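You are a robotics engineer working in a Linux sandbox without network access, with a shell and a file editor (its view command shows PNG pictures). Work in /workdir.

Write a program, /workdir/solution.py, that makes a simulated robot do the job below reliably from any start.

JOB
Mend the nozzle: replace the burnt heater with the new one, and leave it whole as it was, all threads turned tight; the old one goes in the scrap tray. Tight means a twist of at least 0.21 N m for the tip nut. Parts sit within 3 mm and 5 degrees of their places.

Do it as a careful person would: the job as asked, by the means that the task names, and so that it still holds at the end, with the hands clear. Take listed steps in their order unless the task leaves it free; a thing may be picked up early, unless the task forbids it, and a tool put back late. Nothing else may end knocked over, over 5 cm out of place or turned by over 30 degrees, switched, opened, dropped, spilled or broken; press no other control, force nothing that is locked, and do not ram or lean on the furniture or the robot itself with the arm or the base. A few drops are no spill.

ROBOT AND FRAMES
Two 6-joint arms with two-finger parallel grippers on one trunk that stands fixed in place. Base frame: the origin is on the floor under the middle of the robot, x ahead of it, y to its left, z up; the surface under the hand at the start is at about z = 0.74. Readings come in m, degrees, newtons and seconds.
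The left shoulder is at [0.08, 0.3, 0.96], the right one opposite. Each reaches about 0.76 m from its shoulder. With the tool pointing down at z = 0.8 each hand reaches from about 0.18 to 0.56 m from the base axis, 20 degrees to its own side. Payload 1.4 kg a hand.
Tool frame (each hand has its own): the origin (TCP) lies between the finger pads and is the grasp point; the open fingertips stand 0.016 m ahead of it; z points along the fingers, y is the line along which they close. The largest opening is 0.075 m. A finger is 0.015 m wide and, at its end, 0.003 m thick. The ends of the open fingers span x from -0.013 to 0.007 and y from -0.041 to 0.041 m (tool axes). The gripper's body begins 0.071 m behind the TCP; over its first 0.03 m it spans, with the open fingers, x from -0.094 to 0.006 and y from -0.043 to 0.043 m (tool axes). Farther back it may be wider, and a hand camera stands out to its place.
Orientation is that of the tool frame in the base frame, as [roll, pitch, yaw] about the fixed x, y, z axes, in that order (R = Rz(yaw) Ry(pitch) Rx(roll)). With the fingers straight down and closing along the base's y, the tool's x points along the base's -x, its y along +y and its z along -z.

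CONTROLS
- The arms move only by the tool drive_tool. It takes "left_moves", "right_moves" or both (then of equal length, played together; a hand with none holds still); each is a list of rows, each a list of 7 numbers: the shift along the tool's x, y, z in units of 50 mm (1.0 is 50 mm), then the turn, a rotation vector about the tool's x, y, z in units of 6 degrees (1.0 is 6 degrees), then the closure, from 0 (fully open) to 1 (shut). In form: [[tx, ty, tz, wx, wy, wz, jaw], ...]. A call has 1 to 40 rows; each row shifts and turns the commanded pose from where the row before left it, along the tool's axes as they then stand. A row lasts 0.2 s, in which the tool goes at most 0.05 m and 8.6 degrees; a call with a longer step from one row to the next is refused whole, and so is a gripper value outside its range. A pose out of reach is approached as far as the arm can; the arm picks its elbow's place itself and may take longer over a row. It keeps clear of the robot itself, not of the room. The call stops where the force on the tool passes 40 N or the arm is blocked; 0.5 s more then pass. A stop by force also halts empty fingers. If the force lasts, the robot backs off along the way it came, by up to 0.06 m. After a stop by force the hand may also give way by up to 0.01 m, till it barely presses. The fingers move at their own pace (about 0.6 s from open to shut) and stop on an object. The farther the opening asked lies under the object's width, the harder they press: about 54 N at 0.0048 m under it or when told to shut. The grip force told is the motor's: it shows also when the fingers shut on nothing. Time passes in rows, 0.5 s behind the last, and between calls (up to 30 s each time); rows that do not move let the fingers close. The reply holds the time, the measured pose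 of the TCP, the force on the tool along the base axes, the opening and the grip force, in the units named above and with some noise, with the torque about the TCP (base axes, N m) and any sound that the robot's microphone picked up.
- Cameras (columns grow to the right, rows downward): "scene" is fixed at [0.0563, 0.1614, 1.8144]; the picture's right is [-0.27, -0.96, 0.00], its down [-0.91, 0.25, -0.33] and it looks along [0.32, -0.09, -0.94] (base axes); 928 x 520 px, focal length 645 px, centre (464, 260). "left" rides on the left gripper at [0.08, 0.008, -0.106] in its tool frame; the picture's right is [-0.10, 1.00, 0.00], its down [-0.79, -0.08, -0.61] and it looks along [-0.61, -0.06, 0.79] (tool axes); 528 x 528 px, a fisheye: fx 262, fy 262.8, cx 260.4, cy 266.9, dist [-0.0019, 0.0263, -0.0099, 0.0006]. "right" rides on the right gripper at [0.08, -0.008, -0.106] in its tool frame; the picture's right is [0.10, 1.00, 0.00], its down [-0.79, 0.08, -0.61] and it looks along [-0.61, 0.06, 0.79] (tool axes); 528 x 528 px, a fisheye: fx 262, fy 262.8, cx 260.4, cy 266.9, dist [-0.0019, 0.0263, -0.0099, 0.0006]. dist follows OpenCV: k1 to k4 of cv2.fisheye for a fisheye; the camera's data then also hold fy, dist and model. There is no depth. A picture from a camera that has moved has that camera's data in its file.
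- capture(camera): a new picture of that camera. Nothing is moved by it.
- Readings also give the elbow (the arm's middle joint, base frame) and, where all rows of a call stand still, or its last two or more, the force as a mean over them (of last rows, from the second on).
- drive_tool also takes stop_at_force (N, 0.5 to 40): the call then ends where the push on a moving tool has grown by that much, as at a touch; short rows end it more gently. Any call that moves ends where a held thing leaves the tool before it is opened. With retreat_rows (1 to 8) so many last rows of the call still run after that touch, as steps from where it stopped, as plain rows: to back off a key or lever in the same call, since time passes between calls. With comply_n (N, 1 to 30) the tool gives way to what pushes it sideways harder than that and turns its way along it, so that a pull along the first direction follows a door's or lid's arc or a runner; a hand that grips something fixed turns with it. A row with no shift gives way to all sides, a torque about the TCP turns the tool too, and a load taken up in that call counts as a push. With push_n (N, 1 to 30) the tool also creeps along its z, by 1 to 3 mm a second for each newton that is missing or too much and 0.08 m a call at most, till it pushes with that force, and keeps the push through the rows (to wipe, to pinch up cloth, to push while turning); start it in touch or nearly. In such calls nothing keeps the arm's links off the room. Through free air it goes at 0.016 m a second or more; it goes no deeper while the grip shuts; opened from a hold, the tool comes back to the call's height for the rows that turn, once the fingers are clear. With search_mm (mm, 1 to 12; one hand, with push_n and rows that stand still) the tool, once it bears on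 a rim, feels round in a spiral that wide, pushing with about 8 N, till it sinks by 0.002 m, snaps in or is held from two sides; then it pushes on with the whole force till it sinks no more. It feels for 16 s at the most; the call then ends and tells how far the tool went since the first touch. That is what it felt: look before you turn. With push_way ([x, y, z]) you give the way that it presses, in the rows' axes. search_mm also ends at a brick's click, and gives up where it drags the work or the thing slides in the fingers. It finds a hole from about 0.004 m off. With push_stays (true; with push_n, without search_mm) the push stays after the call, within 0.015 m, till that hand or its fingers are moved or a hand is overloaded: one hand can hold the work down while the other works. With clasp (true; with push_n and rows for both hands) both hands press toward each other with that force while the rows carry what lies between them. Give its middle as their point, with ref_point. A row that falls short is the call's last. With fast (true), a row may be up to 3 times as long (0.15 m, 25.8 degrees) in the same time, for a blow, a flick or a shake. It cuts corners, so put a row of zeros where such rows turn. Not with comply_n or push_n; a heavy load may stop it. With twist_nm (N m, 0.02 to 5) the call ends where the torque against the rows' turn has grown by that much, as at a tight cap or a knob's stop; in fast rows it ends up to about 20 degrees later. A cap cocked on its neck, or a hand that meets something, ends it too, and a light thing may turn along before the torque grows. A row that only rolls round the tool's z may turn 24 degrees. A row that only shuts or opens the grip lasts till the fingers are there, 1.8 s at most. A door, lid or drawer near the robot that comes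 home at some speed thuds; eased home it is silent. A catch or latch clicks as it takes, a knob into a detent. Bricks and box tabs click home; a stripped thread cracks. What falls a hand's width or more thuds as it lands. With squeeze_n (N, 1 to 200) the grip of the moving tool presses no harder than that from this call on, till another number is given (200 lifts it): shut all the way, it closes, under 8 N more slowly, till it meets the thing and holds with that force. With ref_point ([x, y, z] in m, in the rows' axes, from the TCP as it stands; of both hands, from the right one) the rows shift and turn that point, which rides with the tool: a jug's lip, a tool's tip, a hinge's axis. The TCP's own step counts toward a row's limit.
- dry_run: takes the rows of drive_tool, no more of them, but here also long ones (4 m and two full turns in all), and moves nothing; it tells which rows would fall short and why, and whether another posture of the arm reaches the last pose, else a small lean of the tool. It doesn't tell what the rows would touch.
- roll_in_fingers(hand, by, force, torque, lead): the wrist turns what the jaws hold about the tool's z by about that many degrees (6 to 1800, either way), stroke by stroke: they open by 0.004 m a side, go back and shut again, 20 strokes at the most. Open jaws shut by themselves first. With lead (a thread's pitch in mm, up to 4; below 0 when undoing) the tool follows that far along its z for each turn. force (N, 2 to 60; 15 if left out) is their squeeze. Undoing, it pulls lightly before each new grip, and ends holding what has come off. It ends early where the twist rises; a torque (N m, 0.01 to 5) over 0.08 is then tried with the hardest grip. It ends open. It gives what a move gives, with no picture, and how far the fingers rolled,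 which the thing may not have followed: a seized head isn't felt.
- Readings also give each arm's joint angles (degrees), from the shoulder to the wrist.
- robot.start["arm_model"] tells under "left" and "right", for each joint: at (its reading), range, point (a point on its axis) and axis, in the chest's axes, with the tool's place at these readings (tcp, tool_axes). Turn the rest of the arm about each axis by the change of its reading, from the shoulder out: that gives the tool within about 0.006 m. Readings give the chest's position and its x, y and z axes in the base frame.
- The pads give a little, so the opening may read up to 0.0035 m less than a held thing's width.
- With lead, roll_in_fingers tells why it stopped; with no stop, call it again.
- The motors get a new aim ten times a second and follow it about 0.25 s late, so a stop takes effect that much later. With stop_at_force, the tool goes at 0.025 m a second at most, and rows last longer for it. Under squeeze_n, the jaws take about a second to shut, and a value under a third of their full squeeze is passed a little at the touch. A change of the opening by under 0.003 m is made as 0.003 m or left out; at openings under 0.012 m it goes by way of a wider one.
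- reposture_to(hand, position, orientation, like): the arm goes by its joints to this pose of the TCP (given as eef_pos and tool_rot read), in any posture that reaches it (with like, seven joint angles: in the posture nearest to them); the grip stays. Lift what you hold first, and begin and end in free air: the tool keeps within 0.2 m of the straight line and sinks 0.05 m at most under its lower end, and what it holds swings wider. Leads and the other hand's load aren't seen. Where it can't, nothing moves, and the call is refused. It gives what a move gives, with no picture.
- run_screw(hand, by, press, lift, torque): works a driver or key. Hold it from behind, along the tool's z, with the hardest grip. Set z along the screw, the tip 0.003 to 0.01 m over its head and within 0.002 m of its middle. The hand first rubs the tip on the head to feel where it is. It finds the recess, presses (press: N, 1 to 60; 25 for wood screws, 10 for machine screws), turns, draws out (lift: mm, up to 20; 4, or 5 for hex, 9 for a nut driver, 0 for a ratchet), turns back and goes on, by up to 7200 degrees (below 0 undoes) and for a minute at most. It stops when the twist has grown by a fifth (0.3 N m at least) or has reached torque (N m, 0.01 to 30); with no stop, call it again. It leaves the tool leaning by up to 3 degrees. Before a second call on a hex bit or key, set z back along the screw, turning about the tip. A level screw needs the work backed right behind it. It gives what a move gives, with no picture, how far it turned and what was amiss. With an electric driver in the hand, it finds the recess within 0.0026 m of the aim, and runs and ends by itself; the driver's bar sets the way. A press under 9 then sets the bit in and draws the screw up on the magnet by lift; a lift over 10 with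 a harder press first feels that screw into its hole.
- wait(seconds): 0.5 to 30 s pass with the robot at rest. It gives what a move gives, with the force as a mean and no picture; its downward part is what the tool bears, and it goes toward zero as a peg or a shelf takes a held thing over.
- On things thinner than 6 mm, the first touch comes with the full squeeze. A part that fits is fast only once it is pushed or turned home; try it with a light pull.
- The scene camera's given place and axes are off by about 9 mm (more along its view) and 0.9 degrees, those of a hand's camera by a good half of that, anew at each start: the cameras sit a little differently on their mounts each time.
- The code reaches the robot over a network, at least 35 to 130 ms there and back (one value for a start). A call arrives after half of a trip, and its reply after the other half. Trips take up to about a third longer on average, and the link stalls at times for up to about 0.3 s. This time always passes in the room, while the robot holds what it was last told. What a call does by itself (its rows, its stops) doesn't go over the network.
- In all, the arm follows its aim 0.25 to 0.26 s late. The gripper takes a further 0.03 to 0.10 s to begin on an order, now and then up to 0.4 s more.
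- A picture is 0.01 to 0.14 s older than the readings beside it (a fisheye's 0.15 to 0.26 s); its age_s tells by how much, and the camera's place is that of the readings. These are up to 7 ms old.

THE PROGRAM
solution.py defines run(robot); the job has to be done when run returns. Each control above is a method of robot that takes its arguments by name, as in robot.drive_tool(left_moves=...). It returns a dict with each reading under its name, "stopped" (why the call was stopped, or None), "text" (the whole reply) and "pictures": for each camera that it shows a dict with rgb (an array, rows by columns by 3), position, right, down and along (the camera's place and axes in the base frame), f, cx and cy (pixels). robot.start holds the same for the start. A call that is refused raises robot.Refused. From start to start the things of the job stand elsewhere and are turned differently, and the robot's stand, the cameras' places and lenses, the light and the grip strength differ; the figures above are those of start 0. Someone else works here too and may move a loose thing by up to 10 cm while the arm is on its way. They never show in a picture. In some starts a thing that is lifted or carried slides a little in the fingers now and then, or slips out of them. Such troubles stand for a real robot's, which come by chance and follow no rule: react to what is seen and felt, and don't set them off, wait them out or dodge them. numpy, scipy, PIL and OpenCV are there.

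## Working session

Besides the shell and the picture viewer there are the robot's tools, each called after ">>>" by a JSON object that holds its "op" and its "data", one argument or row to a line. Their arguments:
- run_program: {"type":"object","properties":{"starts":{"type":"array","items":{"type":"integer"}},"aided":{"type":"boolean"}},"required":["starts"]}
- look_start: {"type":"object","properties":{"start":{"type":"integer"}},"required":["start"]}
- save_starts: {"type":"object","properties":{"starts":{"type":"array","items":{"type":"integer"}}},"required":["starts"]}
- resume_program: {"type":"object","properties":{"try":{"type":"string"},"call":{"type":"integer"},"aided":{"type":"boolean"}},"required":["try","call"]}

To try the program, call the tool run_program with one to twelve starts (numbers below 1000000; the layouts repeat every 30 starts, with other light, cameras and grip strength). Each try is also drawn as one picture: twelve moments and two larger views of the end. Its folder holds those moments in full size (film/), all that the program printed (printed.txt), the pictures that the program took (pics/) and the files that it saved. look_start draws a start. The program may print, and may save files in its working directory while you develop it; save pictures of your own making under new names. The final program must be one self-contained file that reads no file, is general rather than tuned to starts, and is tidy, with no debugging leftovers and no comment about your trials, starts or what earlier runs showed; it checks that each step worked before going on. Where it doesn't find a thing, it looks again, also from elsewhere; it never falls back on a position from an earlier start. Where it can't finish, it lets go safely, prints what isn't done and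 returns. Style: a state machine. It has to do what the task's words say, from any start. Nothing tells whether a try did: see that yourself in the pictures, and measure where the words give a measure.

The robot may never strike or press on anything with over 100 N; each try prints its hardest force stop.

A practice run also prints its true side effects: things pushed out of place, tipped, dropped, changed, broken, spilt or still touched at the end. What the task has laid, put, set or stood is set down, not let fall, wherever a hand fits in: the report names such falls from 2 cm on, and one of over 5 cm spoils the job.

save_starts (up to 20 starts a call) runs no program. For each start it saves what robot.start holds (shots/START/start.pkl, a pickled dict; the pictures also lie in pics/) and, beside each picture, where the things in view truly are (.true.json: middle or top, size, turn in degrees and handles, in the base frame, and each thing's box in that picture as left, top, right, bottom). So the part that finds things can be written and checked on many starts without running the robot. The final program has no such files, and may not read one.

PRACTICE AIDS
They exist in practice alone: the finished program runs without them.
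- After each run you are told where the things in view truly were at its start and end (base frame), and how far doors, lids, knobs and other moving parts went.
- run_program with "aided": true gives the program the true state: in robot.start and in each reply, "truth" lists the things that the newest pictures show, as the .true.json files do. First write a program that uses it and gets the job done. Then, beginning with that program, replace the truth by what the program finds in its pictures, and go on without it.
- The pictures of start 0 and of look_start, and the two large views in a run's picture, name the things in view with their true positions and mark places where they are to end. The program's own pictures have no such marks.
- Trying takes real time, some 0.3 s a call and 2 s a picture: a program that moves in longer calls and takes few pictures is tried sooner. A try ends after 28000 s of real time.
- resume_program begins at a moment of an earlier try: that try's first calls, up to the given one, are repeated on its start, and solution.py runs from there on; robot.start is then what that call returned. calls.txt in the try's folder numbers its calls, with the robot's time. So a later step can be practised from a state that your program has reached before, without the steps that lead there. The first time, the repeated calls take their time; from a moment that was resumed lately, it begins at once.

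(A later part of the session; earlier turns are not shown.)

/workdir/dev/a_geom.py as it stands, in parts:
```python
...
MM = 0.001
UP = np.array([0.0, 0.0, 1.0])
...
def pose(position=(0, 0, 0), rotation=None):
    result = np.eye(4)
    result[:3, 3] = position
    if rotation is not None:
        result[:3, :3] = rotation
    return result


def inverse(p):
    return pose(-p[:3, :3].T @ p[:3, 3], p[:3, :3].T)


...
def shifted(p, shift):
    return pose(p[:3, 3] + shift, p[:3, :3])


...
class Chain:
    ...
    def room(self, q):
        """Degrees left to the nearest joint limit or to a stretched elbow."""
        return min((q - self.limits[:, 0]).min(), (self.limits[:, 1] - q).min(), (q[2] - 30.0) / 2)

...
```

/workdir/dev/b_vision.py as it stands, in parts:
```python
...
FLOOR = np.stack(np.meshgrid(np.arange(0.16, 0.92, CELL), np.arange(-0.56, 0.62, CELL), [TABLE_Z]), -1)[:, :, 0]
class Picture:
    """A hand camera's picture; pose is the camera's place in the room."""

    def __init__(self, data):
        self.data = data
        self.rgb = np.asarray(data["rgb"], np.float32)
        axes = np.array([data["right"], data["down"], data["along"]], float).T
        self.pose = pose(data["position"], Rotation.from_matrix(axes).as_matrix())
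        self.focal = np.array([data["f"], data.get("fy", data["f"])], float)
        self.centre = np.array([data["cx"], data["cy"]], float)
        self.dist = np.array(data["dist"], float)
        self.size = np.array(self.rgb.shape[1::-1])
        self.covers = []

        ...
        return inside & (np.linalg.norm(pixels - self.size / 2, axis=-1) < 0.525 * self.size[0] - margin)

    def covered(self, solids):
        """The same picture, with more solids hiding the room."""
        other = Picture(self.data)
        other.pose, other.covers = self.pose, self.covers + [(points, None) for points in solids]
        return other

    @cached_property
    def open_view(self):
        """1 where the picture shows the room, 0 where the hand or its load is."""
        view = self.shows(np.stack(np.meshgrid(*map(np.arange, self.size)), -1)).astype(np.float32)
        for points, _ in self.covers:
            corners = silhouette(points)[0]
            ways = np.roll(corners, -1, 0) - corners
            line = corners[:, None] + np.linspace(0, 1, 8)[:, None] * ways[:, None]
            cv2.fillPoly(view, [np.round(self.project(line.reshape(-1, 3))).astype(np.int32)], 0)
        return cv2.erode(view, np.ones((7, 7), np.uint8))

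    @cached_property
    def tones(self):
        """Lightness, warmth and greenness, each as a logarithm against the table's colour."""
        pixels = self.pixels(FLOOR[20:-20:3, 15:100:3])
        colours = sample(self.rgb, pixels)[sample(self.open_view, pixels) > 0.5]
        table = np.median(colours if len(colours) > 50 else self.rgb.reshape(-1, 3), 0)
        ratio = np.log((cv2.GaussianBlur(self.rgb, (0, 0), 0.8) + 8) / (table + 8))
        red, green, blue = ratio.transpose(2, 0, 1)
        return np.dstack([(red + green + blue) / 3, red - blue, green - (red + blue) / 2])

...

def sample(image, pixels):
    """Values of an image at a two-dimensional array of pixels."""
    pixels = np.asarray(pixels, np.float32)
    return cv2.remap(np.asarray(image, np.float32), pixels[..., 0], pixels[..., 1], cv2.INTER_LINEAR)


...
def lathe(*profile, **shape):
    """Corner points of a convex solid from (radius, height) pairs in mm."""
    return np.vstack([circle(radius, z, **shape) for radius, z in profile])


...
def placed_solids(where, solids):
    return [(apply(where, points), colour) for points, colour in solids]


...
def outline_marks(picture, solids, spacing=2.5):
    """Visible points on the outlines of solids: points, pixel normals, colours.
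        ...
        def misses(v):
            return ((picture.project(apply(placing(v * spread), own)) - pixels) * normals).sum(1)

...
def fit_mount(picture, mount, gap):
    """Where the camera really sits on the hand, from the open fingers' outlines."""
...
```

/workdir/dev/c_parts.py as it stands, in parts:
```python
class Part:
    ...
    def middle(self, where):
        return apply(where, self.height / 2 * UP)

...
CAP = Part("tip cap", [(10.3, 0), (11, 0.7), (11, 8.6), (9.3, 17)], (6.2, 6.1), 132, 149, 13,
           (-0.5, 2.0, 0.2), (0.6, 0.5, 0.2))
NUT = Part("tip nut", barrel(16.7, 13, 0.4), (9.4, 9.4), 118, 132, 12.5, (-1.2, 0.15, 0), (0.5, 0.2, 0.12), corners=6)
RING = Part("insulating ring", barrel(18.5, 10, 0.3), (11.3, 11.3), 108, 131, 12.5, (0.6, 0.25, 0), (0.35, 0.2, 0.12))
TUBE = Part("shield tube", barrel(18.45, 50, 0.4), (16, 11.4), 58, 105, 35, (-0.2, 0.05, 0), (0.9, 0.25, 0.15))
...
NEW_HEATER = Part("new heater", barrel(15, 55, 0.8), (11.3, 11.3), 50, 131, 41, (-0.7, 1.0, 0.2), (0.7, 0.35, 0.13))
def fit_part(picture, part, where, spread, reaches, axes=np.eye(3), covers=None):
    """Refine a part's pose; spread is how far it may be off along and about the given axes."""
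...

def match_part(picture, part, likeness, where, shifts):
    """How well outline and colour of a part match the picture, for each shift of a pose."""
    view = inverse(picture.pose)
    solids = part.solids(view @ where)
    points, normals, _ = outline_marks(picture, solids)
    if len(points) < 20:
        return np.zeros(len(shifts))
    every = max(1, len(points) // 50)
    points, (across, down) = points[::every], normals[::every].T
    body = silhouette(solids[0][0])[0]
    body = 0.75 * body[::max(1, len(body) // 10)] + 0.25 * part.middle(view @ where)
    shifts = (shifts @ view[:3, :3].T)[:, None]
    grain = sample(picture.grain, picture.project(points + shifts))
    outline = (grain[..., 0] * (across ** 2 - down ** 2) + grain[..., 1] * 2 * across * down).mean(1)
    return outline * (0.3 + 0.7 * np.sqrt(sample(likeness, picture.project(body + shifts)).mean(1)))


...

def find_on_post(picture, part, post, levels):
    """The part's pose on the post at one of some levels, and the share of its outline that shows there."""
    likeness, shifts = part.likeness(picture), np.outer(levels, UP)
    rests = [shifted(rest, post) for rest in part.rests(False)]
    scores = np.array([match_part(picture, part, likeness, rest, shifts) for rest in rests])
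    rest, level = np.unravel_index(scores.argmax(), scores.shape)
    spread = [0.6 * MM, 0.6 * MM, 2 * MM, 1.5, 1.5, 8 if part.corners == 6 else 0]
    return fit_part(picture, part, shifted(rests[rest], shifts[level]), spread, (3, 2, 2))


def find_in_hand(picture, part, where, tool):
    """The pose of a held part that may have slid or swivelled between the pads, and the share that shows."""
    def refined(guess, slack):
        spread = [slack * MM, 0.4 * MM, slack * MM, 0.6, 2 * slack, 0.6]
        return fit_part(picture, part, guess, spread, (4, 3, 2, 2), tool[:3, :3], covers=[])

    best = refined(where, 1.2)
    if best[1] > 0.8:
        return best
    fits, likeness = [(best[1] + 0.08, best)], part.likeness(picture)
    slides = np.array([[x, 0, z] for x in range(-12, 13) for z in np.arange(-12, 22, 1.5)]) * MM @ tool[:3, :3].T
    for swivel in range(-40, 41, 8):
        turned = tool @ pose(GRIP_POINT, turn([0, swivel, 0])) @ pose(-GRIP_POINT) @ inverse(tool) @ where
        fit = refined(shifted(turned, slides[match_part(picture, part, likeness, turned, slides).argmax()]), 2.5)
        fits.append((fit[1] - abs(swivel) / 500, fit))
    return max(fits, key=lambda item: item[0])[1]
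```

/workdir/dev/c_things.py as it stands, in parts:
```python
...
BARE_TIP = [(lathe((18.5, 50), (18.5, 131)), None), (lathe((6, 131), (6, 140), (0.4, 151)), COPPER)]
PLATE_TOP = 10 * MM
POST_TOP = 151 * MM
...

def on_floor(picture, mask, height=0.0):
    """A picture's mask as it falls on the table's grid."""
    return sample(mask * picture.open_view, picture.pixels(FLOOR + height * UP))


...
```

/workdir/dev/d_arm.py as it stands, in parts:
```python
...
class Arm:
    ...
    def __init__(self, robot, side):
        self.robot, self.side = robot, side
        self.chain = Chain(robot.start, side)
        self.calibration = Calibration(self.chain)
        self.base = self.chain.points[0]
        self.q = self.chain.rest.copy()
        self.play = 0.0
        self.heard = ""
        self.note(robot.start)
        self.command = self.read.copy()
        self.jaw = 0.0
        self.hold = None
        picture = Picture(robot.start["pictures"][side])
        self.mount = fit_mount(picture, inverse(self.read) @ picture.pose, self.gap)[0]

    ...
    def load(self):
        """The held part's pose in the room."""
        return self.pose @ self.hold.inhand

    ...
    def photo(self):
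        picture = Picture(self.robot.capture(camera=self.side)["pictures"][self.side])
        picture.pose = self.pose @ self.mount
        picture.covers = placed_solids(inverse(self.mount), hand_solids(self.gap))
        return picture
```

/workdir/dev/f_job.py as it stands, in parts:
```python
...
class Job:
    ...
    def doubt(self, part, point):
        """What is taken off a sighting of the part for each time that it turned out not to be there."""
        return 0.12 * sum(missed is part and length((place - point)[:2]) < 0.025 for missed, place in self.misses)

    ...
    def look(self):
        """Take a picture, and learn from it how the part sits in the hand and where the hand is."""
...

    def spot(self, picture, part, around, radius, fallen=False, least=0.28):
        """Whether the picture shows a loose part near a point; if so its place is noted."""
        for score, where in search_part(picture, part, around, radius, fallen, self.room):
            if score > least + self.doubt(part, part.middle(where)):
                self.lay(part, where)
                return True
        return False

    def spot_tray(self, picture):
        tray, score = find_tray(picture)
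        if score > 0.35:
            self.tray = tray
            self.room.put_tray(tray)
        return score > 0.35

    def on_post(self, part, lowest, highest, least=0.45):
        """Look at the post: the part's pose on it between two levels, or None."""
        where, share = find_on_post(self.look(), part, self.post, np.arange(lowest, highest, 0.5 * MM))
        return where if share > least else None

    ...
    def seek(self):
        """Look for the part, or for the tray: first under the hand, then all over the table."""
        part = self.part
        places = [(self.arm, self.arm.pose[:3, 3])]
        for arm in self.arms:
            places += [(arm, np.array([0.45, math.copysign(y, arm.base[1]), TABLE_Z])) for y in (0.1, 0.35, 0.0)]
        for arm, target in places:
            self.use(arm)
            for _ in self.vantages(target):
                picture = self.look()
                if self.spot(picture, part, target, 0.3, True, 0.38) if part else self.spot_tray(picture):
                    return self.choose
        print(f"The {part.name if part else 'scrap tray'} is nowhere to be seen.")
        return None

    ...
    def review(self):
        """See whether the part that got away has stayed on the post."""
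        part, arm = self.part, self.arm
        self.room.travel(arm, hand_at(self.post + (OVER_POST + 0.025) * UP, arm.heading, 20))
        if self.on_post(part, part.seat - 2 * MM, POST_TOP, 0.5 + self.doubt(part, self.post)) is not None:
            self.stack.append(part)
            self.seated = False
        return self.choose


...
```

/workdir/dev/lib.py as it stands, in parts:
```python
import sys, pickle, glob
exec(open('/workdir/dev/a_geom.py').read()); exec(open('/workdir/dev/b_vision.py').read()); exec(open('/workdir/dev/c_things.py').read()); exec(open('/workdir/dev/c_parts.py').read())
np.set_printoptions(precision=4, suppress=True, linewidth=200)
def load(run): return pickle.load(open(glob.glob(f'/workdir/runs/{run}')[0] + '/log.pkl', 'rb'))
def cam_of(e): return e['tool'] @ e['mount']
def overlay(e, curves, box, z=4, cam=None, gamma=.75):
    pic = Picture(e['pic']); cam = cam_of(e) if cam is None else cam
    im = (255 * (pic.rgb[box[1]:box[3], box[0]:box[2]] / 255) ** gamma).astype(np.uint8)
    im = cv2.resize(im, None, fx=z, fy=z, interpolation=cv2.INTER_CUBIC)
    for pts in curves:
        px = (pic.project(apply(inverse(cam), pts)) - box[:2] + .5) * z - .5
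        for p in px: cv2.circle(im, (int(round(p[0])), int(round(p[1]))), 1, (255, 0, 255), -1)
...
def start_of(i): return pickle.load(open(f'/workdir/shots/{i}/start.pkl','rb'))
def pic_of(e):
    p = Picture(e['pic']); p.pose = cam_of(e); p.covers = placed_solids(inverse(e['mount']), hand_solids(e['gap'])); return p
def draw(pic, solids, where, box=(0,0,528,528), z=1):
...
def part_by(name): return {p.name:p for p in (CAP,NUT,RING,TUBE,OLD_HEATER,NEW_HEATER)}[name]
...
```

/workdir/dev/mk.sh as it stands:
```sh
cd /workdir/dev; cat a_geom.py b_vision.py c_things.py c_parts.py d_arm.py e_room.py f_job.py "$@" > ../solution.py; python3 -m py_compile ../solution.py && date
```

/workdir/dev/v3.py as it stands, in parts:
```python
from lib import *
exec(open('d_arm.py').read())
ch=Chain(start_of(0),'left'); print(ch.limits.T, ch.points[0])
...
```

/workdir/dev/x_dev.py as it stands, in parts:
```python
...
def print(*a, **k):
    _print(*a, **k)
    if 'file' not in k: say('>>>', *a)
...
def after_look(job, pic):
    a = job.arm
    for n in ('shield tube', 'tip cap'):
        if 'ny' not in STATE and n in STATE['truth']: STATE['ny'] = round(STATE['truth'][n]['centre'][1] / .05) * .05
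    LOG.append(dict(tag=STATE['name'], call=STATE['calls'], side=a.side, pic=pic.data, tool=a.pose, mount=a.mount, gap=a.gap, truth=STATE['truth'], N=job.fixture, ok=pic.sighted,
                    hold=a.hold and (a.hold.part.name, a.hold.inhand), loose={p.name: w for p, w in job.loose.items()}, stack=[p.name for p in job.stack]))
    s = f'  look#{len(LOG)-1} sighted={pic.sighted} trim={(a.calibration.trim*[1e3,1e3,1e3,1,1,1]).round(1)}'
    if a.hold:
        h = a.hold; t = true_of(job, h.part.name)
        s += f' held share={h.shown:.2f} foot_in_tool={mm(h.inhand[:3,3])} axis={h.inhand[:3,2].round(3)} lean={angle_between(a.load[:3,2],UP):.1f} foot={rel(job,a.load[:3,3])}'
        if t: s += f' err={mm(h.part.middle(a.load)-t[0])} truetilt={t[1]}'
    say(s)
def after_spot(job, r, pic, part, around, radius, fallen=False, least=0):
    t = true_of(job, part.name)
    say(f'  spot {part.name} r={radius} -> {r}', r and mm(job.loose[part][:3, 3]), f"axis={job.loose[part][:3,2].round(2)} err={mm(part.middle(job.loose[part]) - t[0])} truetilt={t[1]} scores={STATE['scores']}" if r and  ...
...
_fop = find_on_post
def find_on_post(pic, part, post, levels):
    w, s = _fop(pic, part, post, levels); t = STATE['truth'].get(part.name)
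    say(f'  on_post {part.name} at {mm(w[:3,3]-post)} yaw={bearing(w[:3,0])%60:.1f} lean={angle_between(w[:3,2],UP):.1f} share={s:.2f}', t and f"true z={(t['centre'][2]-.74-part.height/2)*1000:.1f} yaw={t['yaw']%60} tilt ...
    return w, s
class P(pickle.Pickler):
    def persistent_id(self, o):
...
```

View /workdir/pics/a.png

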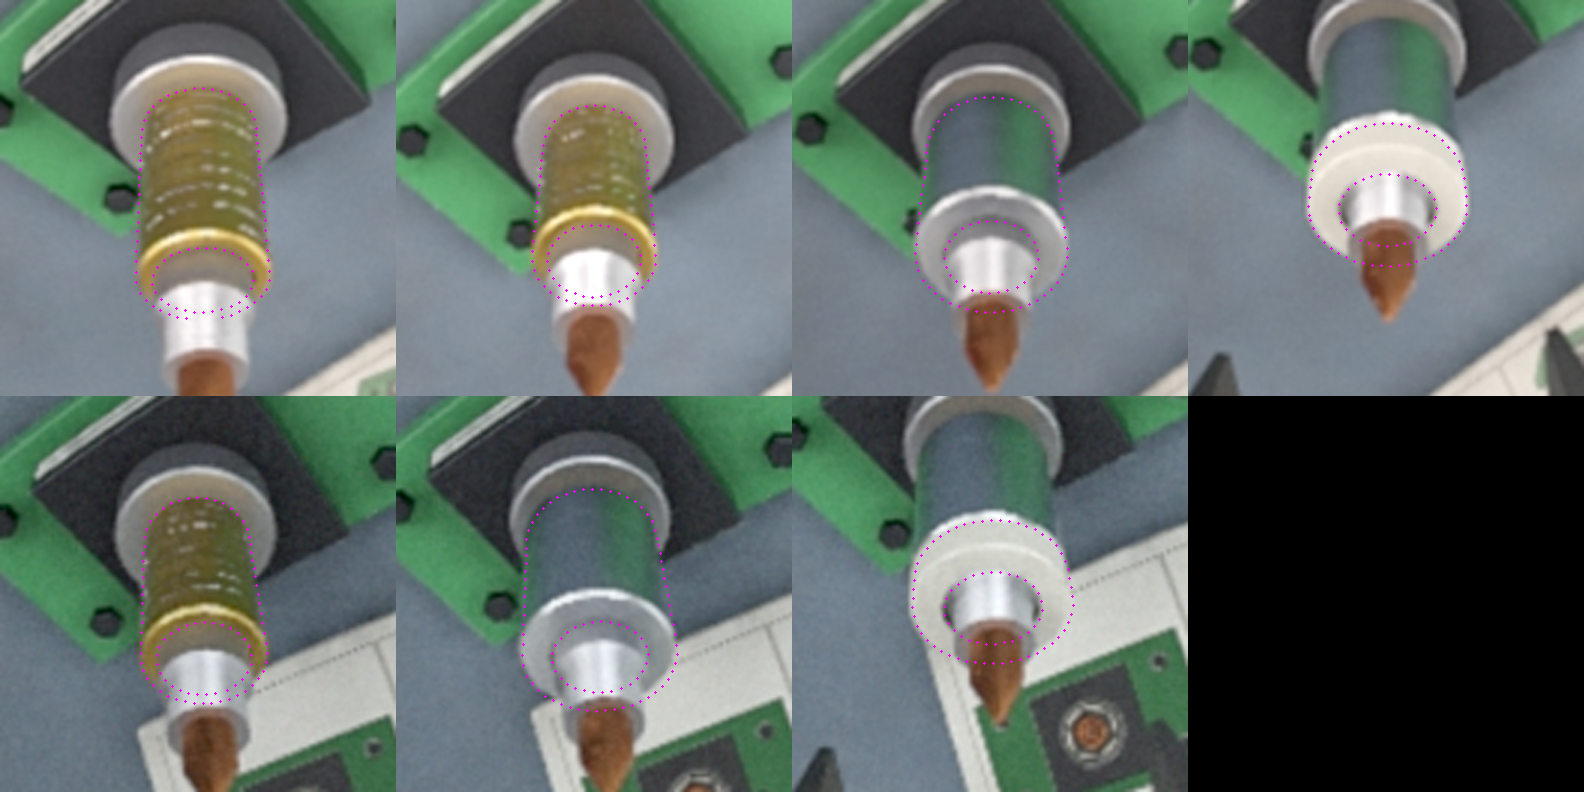

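```bash
cd /workdir/dev; python3 - <<'E'
s=open('c_parts.py').read()
s=s.replace('''def match_part(picture, part, likeness, where, shifts):''','''def match_part(picture, part, likeness, where, shifts, covers=()):''')
s=s.replace('''    points, normals, _ = outline_marks(picture, solids)
''','''    points, normals, _ = outline_marks(picture, [*solids, *covers])
''')
old=s[s.index("def find_on_post"):s.index("def find_in_hand")]
new='''def find_on_post(picture, part, post, lowest, highest):
    """The part's pose on the post between two levels, and the share of its outline that shows there."""
    likeness, shifts = part.likeness(picture), np.outer(np.arange(0, 6, 0.5) * MM, UP)
    spread = [0.6 * MM, 0.6 * MM, 2 * MM, 1.5, 1.5, 8 if part.corners == 6 else 0]
    fits = []
    for level in np.arange(lowest, highest - 1 * MM, 5 * MM):
        covers = placed_solids(inverse(picture.pose) @ pose(post), post_above(level + part.height + 3 * MM))
        rests = [shifted(rest, post + level * UP) for rest in part.rests(False)]
        scores = np.array([match_part(picture, part, likeness, rest, shifts, covers) for rest in rests])
        rest, shift = np.unravel_index(scores.argmax(), scores.shape)
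        where, share = fit_part(picture, part, shifted(rests[rest], shifts[shift]), spread, (3, 2, 2),
                                covers=covers + picture.covers)
        fits.append((share * match_part(picture, part, likeness, where, shifts[:1], covers)[0], where, share))
    return max(fits, key=lambda fit: fit[0])


'''
s=s.replace(old,new)
open('c_parts.py','w').write(s)
s=open('c_things.py').read()
s=s.replace('''def on_floor(''','''def post_above(level):
    """The piece of the post that stands out above a level, as a solid that hides things."""
    profile = [(radius, z) for radius, z in POST_PROFILE if z * MM > level]
    return [(lathe((profile[0][0], level / MM), *profile), None)] if profile else []


def on_floor(''',1).replace("PLATE_TOP = 10 * MM","POST_PROFILE = [(11, 114), (9, 131), (6, 140), (0.4, 151)]\nPLATE_TOP = 10 * MM")
open('c_things.py','w').write(s)
s=open('b_vision.py').read()
s=s.replace('''    """A hand camera's picture; pose is the camera's place in the room."""

    def __init__(self, data):
        self.data = data
''','''    """A hand camera's picture; pose is the camera's place in the room, usual the table's colour in that camera."""

    def __init__(self, data, usual=None):
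        self.data, self.usual = data, usual
''').replace("other = Picture(self.data)","other = Picture(self.data, self.usual)")
old=s[s.index("    @cached_property\n    def tones"):s.index("    @cached_property\n    def grain")]
new='''    @cached_property
    def table_colour(self):
        pixels = self.pixels(FLOOR[20:-20:3, 15:100:3])
        colours = sample(self.rgb, pixels)[sample(self.open_view, pixels) > 0.5]
        if self.usual is not None:
            colours = colours[(np.abs(tones_of(colours, self.usual)) < [0.45, 0.1, 0.06]).all(1)]
        return np.median(colours, 0) if len(colours) > 30 else self.usual

    @cached_property
    def tones(self):
        return tones_of(cv2.GaussianBlur(self.rgb, (0, 0), 0.8), self.table_colour)

'''
s=s.replace(old,new).replace('''def sample(image''','''def tones_of(colours, table):
    """Lightness, warmth and greenness, each as a logarithm against the table's colour."""
    red, green, blue = np.moveaxis(np.log((colours + 8) / (table + 8)), -1, 0)
    return np.stack([(red + green + blue) / 3, red - blue, green - (red + blue) / 2], -1)


def sample(image''',1)
open('b_vision.py','w').write(s)
E
cat > t8.py <<'E'
from lib import *
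for i in range(30):
    S=start_of(i); out=[]
    for side in ('left','right'):
        p=Picture(S['pictures'][side]); c=p.table_colour
        px=p.pixels(FLOOR[20:-20:3,15:100:3]); cs=sample(p.rgb,px)[sample(p.open_view,px)>.5]
        ok=(np.abs(tones_of(cs,c))<[.45,.1,.06]).all(1)
        out.append(f"{c.astype(int)} {np.log(c[0]/c[2]):.2f} {np.log(c[1]/math.sqrt(c[0]*c[2])):.2f} inl={ok.mean():.2f} -> {np.median(cs[ok],0).astype(int)}")
    print(i,*out)
E
python3 t8.py
```

```text
0 [80 88 93] -0.15 0.02 inl=0.81 -> [82 92 98] [75 85 93] -0.21 0.02 inl=0.77 -> [76 87 95]
1 [ 80  94 112] -0.34 -0.00 inl=0.82 -> [ 82  97 116] [64 76 90] -0.34 0.00 inl=0.76 -> [65 78 94]
2 [85 92 97] -0.12 0.01 inl=0.83 -> [ 87  95 100] [81 83 87] -0.07 -0.01 inl=0.77 -> [82 85 90]
3 [ 88 105 119] -0.29 0.03 inl=0.83 -> [ 90 108 123] [ 94 107 119] -0.23 0.01 inl=0.81 -> [ 95 109 122]
4 [ 91 105 117] -0.25 0.02 inl=0.78 -> [ 94 111 126] [ 84  93 101] -0.19 0.01 inl=0.75 -> [ 84  95 104]
5 [72 80 95] -0.28 -0.03 inl=0.73 -> [ 74  88 106] [67 80 97] -0.37 -0.01 inl=0.76 -> [ 67  81 100]
6 [ 91 103 110] -0.19 0.03 inl=0.82 -> [ 93 106 114] [105 115 122] -0.15 0.02 inl=0.79 -> [107 118 125]
7 [115 129 142] -0.21 0.01 inl=0.84 -> [119 133 146] [ 98 113 128] -0.26 0.01 inl=0.75 -> [ 99 116 133]
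8 [128 142 151] -0.17 0.03 inl=0.80 -> [129 146 155] [116 128 136] -0.16 0.02 inl=0.80 -> [117 131 139]
9 [112 126 134] -0.18 0.02 inl=0.77 -> [113 129 138] [107 119 134] -0.23 -0.01 inl=0.77 -> [108 121 137]
10 [113 131 151] -0.29 0.01 inl=0.81 -> [115 134 155] [113 127 146] -0.26 -0.01 inl=0.76 -> [115 131 152]
11 [100 119 141] -0.34 -0.00 inl=0.76 -> [103 124 148] [ 99 109 127] -0.25 -0.03 inl=0.77 -> [100 114 133]
12 [ 93 102 122] -0.27 -0.04 inl=0.76 -> [ 95 109 131] [ 84  96 112] -0.28 -0.01 inl=0.76 -> [ 85  99 116]
13 [ 95 107 113] -0.17 0.03 inl=0.78 -> [ 97 111 119] [ 91 102 109] -0.18 0.03 inl=0.79 -> [ 92 104 111]
14 [104 121 131] -0.23 0.03 inl=0.82 -> [107 124 136] [ 96 109 118] -0.20 0.02 inl=0.77 -> [ 97 112 122]
15 [106 117 132] -0.22 -0.01 inl=0.81 -> [109 122 139] [ 85  96 112] -0.28 -0.01 inl=0.78 -> [ 86  98 115]
16 [ 92 105 124] -0.30 -0.02 inl=0.76 -> [ 94 110 132] [ 81  93 112] -0.32 -0.02 inl=0.78 -> [ 82  95 115]
17 [ 84  96 111] -0.28 0.00 inl=0.81 -> [ 86 102 118] [ 94 108 126] -0.29 -0.00 inl=0.74 -> [ 94 111 130]
18 [ 76  96 118] -0.44 0.01 inl=0.81 -> [ 78  99 122] [ 72  89 110] -0.43 0.00 inl=0.79 -> [ 72  92 114]
19 [77 88 96] -0.22 0.02 inl=0.82 -> [78 89 98] [ 93 101 107] -0.13 0.01 inl=0.76 -> [ 94 104 111]
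20 [102 120 137] -0.29 0.01 inl=0.78 -> [104 124 143] [ 74  88 100] -0.30 0.02 inl=0.70 -> [ 75  90 104]
21 [ 95 108 125] -0.27 -0.01 inl=0.83 -> [ 98 111 129] [ 77  89 105] -0.31 -0.01 inl=0.75 -> [ 78  92 109]
22 [ 78  99 122] -0.43 0.01 inl=0.81 -> [ 81 101 126] [ 78  89 106] -0.30 -0.02 inl=0.84 -> [ 79  90 107]
23 [ 94 115 134] -0.35 0.02 inl=0.83 -> [ 96 119 140] [ 86 105 125] -0.37 0.01 inl=0.78 -> [ 87 107 128]
24 [ 83  97 114] -0.31 0.00 inl=0.76 -> [ 86 106 126] [ 76  94 110] -0.36 0.02 inl=0.80 -> [ 77  95 112]
25 [78 86 98] -0.23 -0.01 inl=0.78 -> [ 79  89 101] [ 85  95 109] -0.25 -0.01 inl=0.77 -> [ 86  97 113]
26 [ 87  95 104] -0.18 0.00 inl=0.71 -> [ 89 102 113] [ 89 105 120] -0.29 0.02 inl=0.73 -> [ 90 108 123]
27 [ 80  94 106] -0.28 0.02 inl=0.83 -> [ 82  97 110] [ 84  98 112] -0.29 0.01 inl=0.77 -> [ 85 100 116]
28 [ 98 109 121] -0.20 -0.00 inl=0.80 -> [100 112 125] [109 124 140] -0.25 0.00 inl=0.84 -> [110 126 143]
29 [ 74  87 101] -0.31 -0.00 inl=0.78 -> [ 75  89 105] [ 77  89 106] -0.31 -0.01 inl=0.77 -> [ 78  91 108]
```

```bash
cd /workdir/dev; python3 - <<'E'
s=open('d_arm.py').read()
s=s.replace('''        self.mount = fit_mount(''','''        self.table_colour = picture.table_colour
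        self.mount = fit_mount(''').replace('''["pictures"][self.side])
        picture.pose''','''["pictures"][self.side], self.table_colour)
        picture.pose''')
open('d_arm.py','w').write(s)
s=open('lib.py').read()
s=s.replace("def load(run): return pickle.load(open(glob.glob(f'/workdir/runs/{run}')[0] + '/log.pkl', 'rb'))","""def load(run):
    L = pickle.load(open(glob.glob(f'/workdir/runs/{run}')[0] + '/log.pkl', 'rb'))
    for side in ('left', 'right'):
        own = [e for e in L if e['side'] == side]
        if own and 'usual' not in own[0]:
            u = np.median([pic_of(e).table_colour for e in own[:5]], 0)
            for e in own: e['usual'] = u
    return L""").replace("p = Picture(e['pic']); p.pose = cam_of(e)","p = Picture(e['pic'], e.get('usual')); p.pose = cam_of(e)")
open('lib.py','w').write(s)
s=open('x_dev.py').read()
s=s.replace("pic=pic.data,","pic=pic.data, usual=a.table_colour,")
s=s.replace('''def find_on_post(pic, part, post, levels):
    w, s = _fop(pic, part, post, levels);''','''def find_on_post(pic, part, post, *levels):
    sc, w, s = _fop(pic, part, post, *levels);''').replace("share={s:.2f}', t and","share={s:.2f} score={sc:.2f}', t and").replace("    return w, s\nclass P","    return sc, w, s\nclass P")
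open('x_dev.py','w').write(s)
E
cat > t8.py <<'E'
from lib import *
import time, collections
ORDER=[NEW_HEATER,TUBE,RING,NUT,CAP]
res=collections.defaultdict(list)
t0=time.time()
for run in ('023_start2','023_start3','023_start5','023_start7'):
    L=load(run); seen=set()
    for k,e in enumerate(L):
        if e['tag'] in('take_off','leave_on','unscrew','tighten') and e['stack'] and not e['hold'] and (e['tag'],len(e['stack'])) not in seen:
            seen.add((e['tag'],len(e['stack'])))
            p=pic_of(e); post=e['N'][:3,3]; part=part_by(e['stack'][-1])
            sc,w,sh=find_on_post(p,part,post,part.seat-.003,POST_TOP)
            t=e['truth'].get(part.name); z=(t['centre'][2]-.74-part.height/2) if t else part.seat
            res['T '+part.name].append(f"{sc:.2f}/{sh:.2f}/{(w[2,3]-.74-z)*1000:.0f}")
            if len(e['stack'])<5:
                part=ORDER[len(e['stack'])]
                sc,w,sh=find_on_post(p,part,post,part.seat-.003,POST_TOP)
                res['F '+part.name].append(f"{sc:.2f}/{sh:.2f}/{(w[2,3]-.74-part.seat)*1000:.0f}")
for k in sorted(res): print(k,*res[k])
print(time.time()-t0)
E
python3 t8.py
```

```text
F insulating ring 0.30/0.70/-3 0.30/0.71/-3 0.30/0.74/-4 0.31/0.71/-3 0.29/0.64/-4 0.26/0.70/-3 0.30/0.68/-4
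F shield tube 0.11/0.38/-4 0.14/0.42/-3 0.06/0.25/-2 0.10/0.35/-4 0.04/0.22/-3 0.12/0.42/-4 0.04/0.21/-3
F tip cap 0.00/0.00/-2 0.03/0.29/2 0.01/0.29/3 0.02/0.22/-2 0.01/0.21/2 0.00/0.00/-1 0.01/0.21/8
F tip nut 0.07/0.34/-0 0.03/0.27/0 0.06/0.34/1 0.04/0.33/0 0.04/0.27/-5 0.05/0.37/1 0.04/0.28/-0
T burnt heater 0.62/0.93/-2 0.64/0.94/-2 0.59/0.91/-2 0.69/0.97/-2
T insulating ring 0.58/0.78/0 0.50/0.76/-0 0.40/0.63/-1 0.54/0.73/0 0.49/0.70/0 0.52/0.70/0 0.49/0.69/0
T new heater 0.38/0.66/-1 0.46/0.75/-2 0.48/0.82/-2
T shield tube 0.41/0.73/-2 0.46/0.79/-2 0.46/0.80/-1 0.49/0.85/-1 0.52/0.84/-2 0.44/0.73/-2 0.53/0.84/-2
T tip cap 0.62/0.81/-1 0.55/0.76/-0 0.55/0.76/-0 0.54/0.71/-1 0.58/0.74/-1 0.57/0.78/-0 0.61/0.77/-0
T tip nut 0.71/0.95/-2 0.74/0.99/-2 0.72/0.98/-2 0.85/0.98/-2 0.63/0.89/-2 0.72/0.88/-1 0.71/0.97/-2
10.203730583190918
```

```bash
cd /workdir/dev; python3 - <<'E'
s=open('c_parts.py').read()
s=s.replace('''"""The part's pose on the post between two levels, and the share of its outline that shows there."""''','''"""The best score of the part on the post between two levels, and its pose there."""''')
s=s.replace("shifts[:1], covers)[0], where, share))","shifts[:1], covers)[0], where))")
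open('c_parts.py','w').write(s)
s=open('x_dev.py').read()
s=s.replace("sc, w, s = _fop","sc, w = _fop").replace("share={s:.2f} score={sc:.2f}'","score={sc:.2f}'").replace("return sc, w, s","return sc, w")
s=s.replace("fallen=False, least=0):","fallen=False, **k):")
open('x_dev.py','w').write(s)
s=open('f_job.py').read()
s=s.replace('''    def on_post(self, part, lowest, highest, least=0.45):''','''    def on_post(self, part, lowest, highest, least=0.3):''')
s=s.replace('''        where, share = find_on_post(self.look(), part, self.post, np.arange(lowest, highest, 0.5 * MM))
        return where if share > least else None''','''        score, where = find_on_post(self.look(), part, self.post, lowest, highest)
        return where if score > least else None''')
s=s.replace("POST_TOP, 0.5 + self.doubt(part, self.post))","POST_TOP, 0.34 + self.doubt(part, self.post))")
s=s.replace('''    def spot(self, picture, part, around, radius, fallen=False, least=0.28):''','''    def spot(self, picture, part, around, radius, fallen=False, least=0.28, wary=False):''')
s=s.replace("if score > least + self.doubt(part, part.middle(where)):","if score > least + wary * self.doubt(part, part.middle(where)):")
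s=s.replace("if self.spot(picture, part, target, 0.3, True, 0.38) if part else self.spot_tray(picture):\n                    return self.choose\n",
"if self.spot(picture, part, target, 0.3, True, least=0.38, wary=True) if part else self.spot_tray(picture):\n                    return self.choose\n        if self.misses:\n            self.misses.clear()\n            return self.seek\n")
open('f_job.py','w').write(s)
E
sh mk.sh x_dev.py
```

```text
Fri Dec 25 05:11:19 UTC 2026
```

>>> {"op": "run_program", "data": {
  "starts": [2,14,21,24,10,11,18,1,4,6,9,12],
  "aided": true
}}

```text
start 2: the program ran to its end; ended at 1026 s after 723 calls; force stops 0; side effects: none; picture: runs/024_start2/film.png
truly, at the start (base frame, m): new heater middle [0.557, -0.076, 0.768], turned -3.0 degrees; shield tube middle [0.48, 0.05, 0.823], turned -90.0 degrees; insulating ring middle [0.48, 0.05, 0.853], turned -90.0 degrees; tip nut middle [0.48, 0.05, 0.865], turned -90.0 degrees; tip cap middle [0.48, 0.05, 0.881], turned -90.0 degrees; burnt heater middle [0.48, 0.05, 0.817], turned -90.0 degrees; scrap top [0.5, -0.23, 0.744], turned -90.0 degrees; scrap tray middle [0.5, -0.23, 0.754], turned -90.0 degrees; core middle [0.249, 0.03, 0.764], turned -78.0 degrees; leaflet middle [0.697, 0.001, 0.873], turned -87.0 degrees
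truly, at the end (base frame, m): new heater middle [0.48, 0.05, 0.817], turned -26.0 degrees; shield tube middle [0.48, 0.05, 0.823], turned -90.0 degrees; insulating ring middle [0.48, 0.05, 0.853], turned -91.0 degrees; tip nut middle [0.48, 0.05, 0.865], turned -80.0 degrees; tip cap middle [0.48, 0.05, 0.881], turned -90.0 degrees; burnt heater middle [0.499, -0.232, 0.771], turned -140.0 degrees; scrap top [0.5, -0.23, 0.744], turned -90.0 degrees; scrap tray middle [0.5, -0.23, 0.754], turned -90.0 degrees; core middle [0.249, 0.03, 0.764], turned -78.0 degrees
The nozzle is mended.
end wind_up clock 1026.2 calls 723

start 14: the program ran to its end; ended at 1042 s after 700 calls; force stops 0; side effects: none; picture: runs/024_start14/film.png
truly, at the start (base frame, m): new heater middle [0.381, 0.079, 0.768], turned 6.0 degrees; shield tube middle [0.48, 0.05, 0.823], turned -90.0 degrees; insulating ring middle [0.48, 0.05, 0.853], turned -90.0 degrees; tip nut middle [0.48, 0.05, 0.865], turned -90.0 degrees; tip cap middle [0.48, 0.05, 0.881], turned -90.0 degrees; burnt heater middle [0.48, 0.05, 0.817], turned -90.0 degrees; scrap top [0.5, -0.23, 0.744], turned -90.0 degrees; scrap tray middle [0.5, -0.23, 0.754], turned -90.0 degrees; core middle [0.249, 0.03, 0.764], turned -78.0 degrees
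truly, at the end (base frame, m): new heater middle [0.48, 0.05, 0.817], turned -1.0 degrees; shield tube middle [0.479, 0.05, 0.823], turned -85.0 degrees; insulating ring middle [0.48, 0.05, 0.853], turned -59.0 degrees; tip nut middle [0.48, 0.05, 0.865], turned -83.0 degrees; tip cap middle [0.48, 0.05, 0.881], turned -90.0 degrees; burnt heater middle [0.499, -0.236, 0.771], turned -139.0 degrees; scrap top [0.5, -0.23, 0.744], turned -90.0 degrees; scrap tray middle [0.5, -0.23, 0.754], turned -90.0 degrees; core middle [0.249, 0.03, 0.764], turned -78.0 degrees
The nozzle is mended.
end wind_up clock 1041.5 calls 700

start 21: the program ran to its end; ended at 760 s after 476 calls; force stops 0; side effects: none; picture: runs/024_start21/film.png
truly, at the start (base frame, m): new heater middle [0.535, -0.039, 0.768], turned -121.0 degrees; shield tube middle [0.48, 0.05, 0.823], turned -90.0 degrees; insulating ring middle [0.48, 0.05, 0.853], turned -90.0 degrees; tip nut middle [0.48, 0.05, 0.865], turned -90.0 degrees; tip cap middle [0.48, 0.05, 0.881], turned -90.0 degrees; burnt heater middle [0.48, 0.05, 0.817], turned -90.0 degrees; scrap top [0.5, -0.23, 0.744], turned -90.0 degrees; scrap tray middle [0.5, -0.23, 0.754], turned -90.0 degrees; core middle [0.249, 0.03, 0.764], turned -78.0 degrees
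truly, at the end (base frame, m): new heater middle [0.583, -0.066, 0.755], turned -127.0 degrees; shield tube middle [0.483, 0.226, 0.765], turned -70.0 degrees; insulating ring middle [0.382, 0.259, 0.745], turned -67.0 degrees; tip nut middle [0.349, 0.167, 0.746], turned 13.0 degrees; tip cap middle [0.426, 0.189, 0.748], turned -76.0 degrees; burnt heater middle [0.499, -0.236, 0.771], turned -141.0 degrees; scrap top [0.5, -0.23, 0.744], turned -90.0 degrees; scrap tray middle [0.5, -0.23, 0.754], turned -90.0 degrees; core middle [0.249, 0.03, 0.764], turned -78.0 degrees
Trouble: the left hand can't reach [0.471 0.05  0.934].
Trouble: the left hand was stopped: stopped in row 9 (left hand): the held thing left the tool; the commanded pose is now the measured one.
Trouble: the left hand was stopped: stopped in row 9 (left hand): the held thing left the tool; the commanded pose is now the measured one.
Trouble: the left hand was stopped: stopped in row 9 (left hand): the held thing left the tool; the commanded pose is now the measured one.
Trouble: the left hand was stopped: stopped in row 10 (left hand): the held thing left the tool; the commanded pose is now the measured one.
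Trouble: the left hand was stopped: stopped in row 9 (left hand): the held thing left the tool; the commanded pose is now the measured one.
Trouble: the jaws shut to 25 mm, not on the new heater.
Trouble: the new heater has left the fingers.
Trouble: no hand can get at the new heater.
Trouble: no hand can get at the new heater.
Trouble: no hand can get at the new heater.
Trouble: no hand can get at the new heater.
Trouble: no hand can get at the new heater.
Trouble: no hand can get at the new heater.
Not done: the new heater isn't fitted; the shield tube isn't fitted; the insulating ring isn't fitted; the tip nut isn't fitted; the tip cap isn't fitted; the tip nut isn't tightened.
end wind_up clock 759.7 calls 476

start 24: the program ran to its end; ended at 1101 s after 738 calls; force stops 0; side effects: none; picture: runs/024_start24/film.png
truly, at the start (base frame, m): new heater middle [0.611, 0.083, 0.768], turned -76.0 degrees; shield tube middle [0.48, 0.15, 0.823], turned -90.0 degrees; insulating ring middle [0.48, 0.15, 0.853], turned -90.0 degrees; tip nut middle [0.48, 0.15, 0.865], turned -90.0 degrees; tip cap middle [0.48, 0.15, 0.881], turned -90.0 degrees; burnt heater middle [0.48, 0.15, 0.817], turned -90.0 degrees; scrap top [0.5, -0.13, 0.744], turned -90.0 degrees; scrap tray middle [0.5, -0.13, 0.754], turned -90.0 degrees; core middle [0.249, 0.13, 0.764], turned -78.0 degrees
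truly, at the end (base frame, m): new heater middle [0.48, 0.15, 0.817], turned -106.0 degrees; shield tube middle [0.48, 0.15, 0.823], turned -92.0 degrees; insulating ring middle [0.48, 0.15, 0.853], turned -93.0 degrees; tip nut middle [0.48, 0.15, 0.865], turned -71.0 degrees; tip cap middle [0.48, 0.15, 0.881], turned -92.0 degrees; burnt heater middle [0.487, -0.109, 0.771], turned -115.0 degrees; scrap top [0.5, -0.13, 0.744], turned -90.0 degrees; core middle [0.249, 0.13, 0.764], turned -78.0 degrees; scrap tray middle [0.5, -0.13, 0.754], turned -90.0 degrees
Trouble: the new heater isn't where it was.
Trouble: the new heater isn't where it was.
Trouble: the new heater isn't where it was.
The nozzle is mended.
end wind_up clock 1100.8 calls 738

start 10: the program ran to its end; ended at 993 s after 738 calls; force stops 0; side effects: none; picture: runs/024_start10/film.png
truly, at the start (base frame, m): new heater middle [0.533, -0.028, 0.768], turned 2.0 degrees; shield tube middle [0.48, 0.1, 0.823], turned -90.0 degrees; insulating ring middle [0.48, 0.1, 0.853], turned -90.0 degrees; tip nut middle [0.48, 0.1, 0.865], turned -90.0 degrees; tip cap middle [0.48, 0.1, 0.881], turned -90.0 degrees; burnt heater middle [0.48, 0.1, 0.817], turned -90.0 degrees; scrap top [0.5, -0.18, 0.744], turned -90.0 degrees; scrap tray middle [0.5, -0.18, 0.754], turned -90.0 degrees; core middle [0.249, 0.08, 0.764], turned -78.0 degrees; leaflet middle [0.727, 0.07, 0.873], turned -108.0 degrees
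truly, at the end (base frame, m): new heater middle [0.48, 0.1, 0.817], turned 13.0 degrees; shield tube middle [0.48, 0.1, 0.823], turned -103.0 degrees; insulating ring middle [0.48, 0.1, 0.853], turned 163.0 degrees; tip nut middle [0.48, 0.1, 0.865], turned -85.0 degrees; tip cap middle [0.48, 0.1, 0.881], turned -90.0 degrees; burnt heater middle [0.499, -0.181, 0.771], turned -142.0 degrees; scrap top [0.5, -0.18, 0.744], turned -90.0 degrees; scrap tray middle [0.5, -0.18, 0.754], turned -90.0 degrees; core middle [0.249, 0.08, 0.764], turned -78.0 degrees
The nozzle is mended.
end wind_up clock 993.4 calls 738

start 11: the program ran to its end; ended at 992 s after 775 calls; force stops 0; side effects: none; picture: runs/024_start11/film.png
truly, at the start (base frame, m): new heater middle [0.375, 0.037, 0.768], turned -148.0 degrees; shield tube middle [0.48, 0.1, 0.823], turned -90.0 degrees; insulating ring middle [0.48, 0.1, 0.853], turned -90.0 degrees; tip nut middle [0.48, 0.1, 0.865], turned -90.0 degrees; tip cap middle [0.48, 0.1, 0.881], turned -90.0 degrees; burnt heater middle [0.48, 0.1, 0.817], turned -90.0 degrees; scrap top [0.411, -0.078, 0.744], turned 177.0 degrees; scrap tray middle [0.411, -0.078, 0.754], turned 177.0 degrees; core middle [0.249, 0.08, 0.764], turned -78.0 degrees; leaflet middle [0.696, 0.012, 0.873], turned -88.0 degrees
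truly, at the end (base frame, m): new heater middle [0.48, 0.1, 0.817], turned -131.0 degrees; shield tube middle [0.48, 0.1, 0.823], turned -71.0 degrees; insulating ring middle [0.48, 0.1, 0.853], turned -105.0 degrees; tip nut middle [0.48, 0.1, 0.865], turned -78.0 degrees; tip cap middle [0.48, 0.1, 0.881], turned -91.0 degrees; burnt heater middle [0.407, -0.075, 0.771], turned -122.0 degrees; scrap top [0.411, -0.078, 0.744], turned 177.0 degrees; scrap tray middle [0.411, -0.078, 0.754], turned 177.0 degrees; core middle [0.249, 0.08, 0.764], turned -78.0 degrees
The nozzle is mended.
end wind_up clock 992.3 calls 775

start 18: the program ran to its end; ended at 1003 s after 685 calls; force stops 0; side effects: none; picture: runs/024_start18/film.png
truly, at the start (base frame, m): new heater middle [0.382, 0.139, 0.768], turned -144.0 degrees; shield tube middle [0.48, 0.1, 0.823], turned -90.0 degrees; insulating ring middle [0.48, 0.1, 0.853], turned -90.0 degrees; tip nut middle [0.48, 0.1, 0.865], turned -90.0 degrees; tip cap middle [0.48, 0.1, 0.881], turned -90.0 degrees; burnt heater middle [0.48, 0.1, 0.817], turned -90.0 degrees; scrap top [0.5, -0.18, 0.744], turned -90.0 degrees; scrap tray middle [0.5, -0.18, 0.754], turned -90.0 degrees; core middle [0.249, 0.08, 0.764], turned -78.0 degrees; leaflet middle [0.694, 0.062, 0.873], turned -86.0 degrees
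truly, at the end (base frame, m): new heater middle [0.48, 0.1, 0.817], turned -142.0 degrees; shield tube middle [0.48, 0.1, 0.823], turned -92.0 degrees; insulating ring middle [0.48, 0.1, 0.853], turned -94.0 degrees; tip nut middle [0.48, 0.1, 0.865], turned -82.0 degrees; tip cap middle [0.48, 0.1, 0.881], turned -90.0 degrees; burnt heater middle [0.499, -0.181, 0.771], turned -142.0 degrees; scrap top [0.5, -0.18, 0.744], turned -90.0 degrees; scrap tray middle [0.5, -0.18, 0.754], turned -90.0 degrees; core middle [0.249, 0.08, 0.764], turned -78.0 degrees
The nozzle is mended.
end wind_up clock 1002.9 calls 685

start 1: the program ran to its end; ended at 1192 s after 899 calls; force stops 0; side effects: none; picture: runs/024_start1/film.png
truly, at the start (base frame, m): new heater middle [0.588, 0.097, 0.768], turned -61.0 degrees; shield tube middle [0.48, 0.05, 0.823], turned -90.0 degrees; insulating ring middle [0.48, 0.05, 0.853], turned -90.0 degrees; tip nut middle [0.48, 0.05, 0.865], turned -90.0 degrees; tip cap middle [0.48, 0.05, 0.881], turned -90.0 degrees; burnt heater middle [0.48, 0.05, 0.817], turned -90.0 degrees; scrap top [0.479, -0.153, 0.744], turned 106.0 degrees; scrap tray middle [0.479, -0.153, 0.754], turned 106.0 degrees; core middle [0.249, 0.03, 0.764], turned -78.0 degrees; leaflet middle [0.79, 0.117, 0.873], turned -71.0 degrees
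truly, at the end (base frame, m): new heater middle [0.48, 0.05, 0.817], turned -74.0 degrees; shield tube middle [0.48, 0.05, 0.823], turned -83.0 degrees; insulating ring middle [0.48, 0.05, 0.853], turned -92.0 degrees; tip nut middle [0.48, 0.05, 0.865], turned 143.0 degrees; tip cap middle [0.48, 0.05, 0.881], turned -90.0 degrees; burnt heater middle [0.46, -0.137, 0.771], turned -107.0 degrees; scrap top [0.479, -0.153, 0.744], turned 107.0 degrees; scrap tray middle [0.479, -0.153, 0.754], turned 107.0 degrees; core middle [0.249, 0.03, 0.764], turned -78.0 degrees
Trouble: the shield tube stops 44 mm above its seat.
Trouble: the shield tube stops 45 mm above its seat.
Trouble: the tip nut has left the fingers.
The nozzle is mended.
end wind_up clock 1191.8 calls 899

start 4: the program ran to its end; ended at 979 s after 677 calls; force stops 0; side effects: none; picture: runs/024_start4/film.png
truly, at the start (base frame, m): new heater middle [0.35, 0.079, 0.768], turned -36.0 degrees; shield tube middle [0.48, 0.1, 0.823], turned -90.0 degrees; insulating ring middle [0.48, 0.1, 0.853], turned -90.0 degrees; tip nut middle [0.48, 0.1, 0.865], turned -90.0 degrees; tip cap middle [0.48, 0.1, 0.881], turned -90.0 degrees; burnt heater middle [0.48, 0.1, 0.817], turned -90.0 degrees; scrap top [0.45, -0.123, 0.744], turned 9.0 degrees; scrap tray middle [0.45, -0.123, 0.754], turned 9.0 degrees; core middle [0.249, 0.08, 0.764], turned -78.0 degrees
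truly, at the end (base frame, m): new heater middle [0.48, 0.1, 0.817], turned -25.0 degrees; shield tube middle [0.479, 0.1, 0.823], turned -103.0 degrees; insulating ring middle [0.48, 0.1, 0.853], turned -92.0 degrees; tip nut middle [0.48, 0.1, 0.865], turned -75.0 degrees; tip cap middle [0.48, 0.1, 0.881], turned -98.0 degrees; burnt heater middle [0.429, -0.123, 0.771], turned -114.0 degrees; scrap top [0.45, -0.123, 0.744], turned 9.0 degrees; scrap tray middle [0.45, -0.123, 0.754], turned 9.0 degrees; core middle [0.249, 0.08, 0.764], turned -78.0 degrees
Trouble: the shield tube has left the fingers.
The nozzle is mended.
end wind_up clock 978.8 calls 677

start 6: the program ran to its end; ended at 919 s after 668 calls; force stops 0; side effects: none; picture: runs/024_start6/film.png
truly, at the start (base frame, m): new heater middle [0.399, 0.016, 0.768], turned 19.0 degrees; shield tube middle [0.48, 0.1, 0.823], turned -90.0 degrees; insulating ring middle [0.48, 0.1, 0.853], turned -90.0 degrees; tip nut middle [0.48, 0.1, 0.865], turned -90.0 degrees; tip cap middle [0.48, 0.1, 0.881], turned -90.0 degrees; burnt heater middle [0.48, 0.1, 0.817], turned -90.0 degrees; scrap top [0.565, -0.064, 0.744], turned -84.0 degrees; core middle [0.249, 0.08, 0.764], turned -78.0 degrees; scrap tray middle [0.565, -0.064, 0.754], turned -84.0 degrees; leaflet middle [0.751, 0.153, 0.873], turned -87.0 degrees
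truly, at the end (base frame, m): shield tube middle [0.48, 0.1, 0.823], turned -88.0 degrees; insulating ring middle [0.48, 0.1, 0.853], turned -93.0 degrees; tip nut middle [0.48, 0.1, 0.865], turned -79.0 degrees; tip cap middle [0.48, 0.1, 0.881], turned -90.0 degrees; burnt heater middle [0.554, -0.043, 0.771], turned -100.0 degrees; scrap top [0.565, -0.064, 0.744], turned -84.0 degrees; core middle [0.249, 0.08, 0.764], turned -78.0 degrees
The nozzle is mended.
end wind_up clock 918.9 calls 668

start 9: the program ran to its end; ended at 1325 s after 1059 calls; force stops 0; side effects: none; picture: runs/024_start9/film.png
truly, at the start (base frame, m): new heater middle [0.568, 0.092, 0.768], turned -135.0 degrees; shield tube middle [0.48, 0.1, 0.823], turned -90.0 degrees; insulating ring middle [0.48, 0.1, 0.853], turned -90.0 degrees; tip nut middle [0.48, 0.1, 0.865], turned -90.0 degrees; tip cap middle [0.48, 0.1, 0.881], turned -90.0 degrees; burnt heater middle [0.48, 0.1, 0.817], turned -90.0 degrees; scrap top [0.514, -0.117, 0.744], turned 108.0 degrees; scrap tray middle [0.514, -0.117, 0.754], turned 108.0 degrees; core middle [0.249, 0.08, 0.764], turned -78.0 degrees; leaflet middle [0.737, 0.191, 0.873], turned -85.0 degrees
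truly, at the end (base frame, m): shield tube middle [0.48, 0.1, 0.823], turned -91.0 degrees; insulating ring middle [0.48, 0.1, 0.853], turned -93.0 degrees; tip nut middle [0.48, 0.1, 0.865], turned -76.0 degrees; tip cap middle [0.48, 0.1, 0.881], turned -91.0 degrees; burnt heater middle [0.499, -0.103, 0.771], turned -109.0 degrees; scrap top [0.514, -0.117, 0.744], turned 108.0 degrees; core middle [0.249, 0.08, 0.764], turned -78.0 degrees; scrap tray middle [0.514, -0.117, 0.754], turned 108.0 degrees
The nozzle is mended.
end wind_up clock 1325.2 calls 1059

start 12: the program ran to its end; ended at 959 s after 681 calls; force stops 0; side effects: none; picture: runs/024_start12/film.png
truly, at the start (base frame, m): new heater middle [0.529, -0.037, 0.768], turned 79.0 degrees; shield tube middle [0.48, 0.15, 0.823], turned -90.0 degrees; insulating ring middle [0.48, 0.15, 0.853], turned -90.0 degrees; tip nut middle [0.48, 0.15, 0.865], turned -90.0 degrees; tip cap middle [0.48, 0.15, 0.881], turned -90.0 degrees; burnt heater middle [0.48, 0.15, 0.817], turned -90.0 degrees; scrap top [0.405, -0.031, 0.744], turned -85.0 degrees; core middle [0.249, 0.13, 0.764], turned -78.0 degrees; scrap tray middle [0.405, -0.031, 0.754], turned -85.0 degrees; leaflet middle [0.752, 0.092, 0.873], turned -83.0 degrees
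truly, at the end (base frame, m): new heater middle [0.48, 0.15, 0.817], turned 96.0 degrees; shield tube middle [0.479, 0.15, 0.823], turned -81.0 degrees; insulating ring middle [0.48, 0.15, 0.853], turned -96.0 degrees; tip nut middle [0.48, 0.15, 0.865], turned -73.0 degrees; tip cap middle [0.48, 0.15, 0.881], turned -91.0 degrees; burnt heater middle [0.404, -0.034, 0.771], turned -94.0 degrees; scrap top [0.405, -0.031, 0.744], turned -85.0 degrees; core middle [0.249, 0.13, 0.764], turned -78.0 degrees
Trouble: the tip nut has left the fingers.
The nozzle is mended.
end wind_up clock 958.6 calls 681
```

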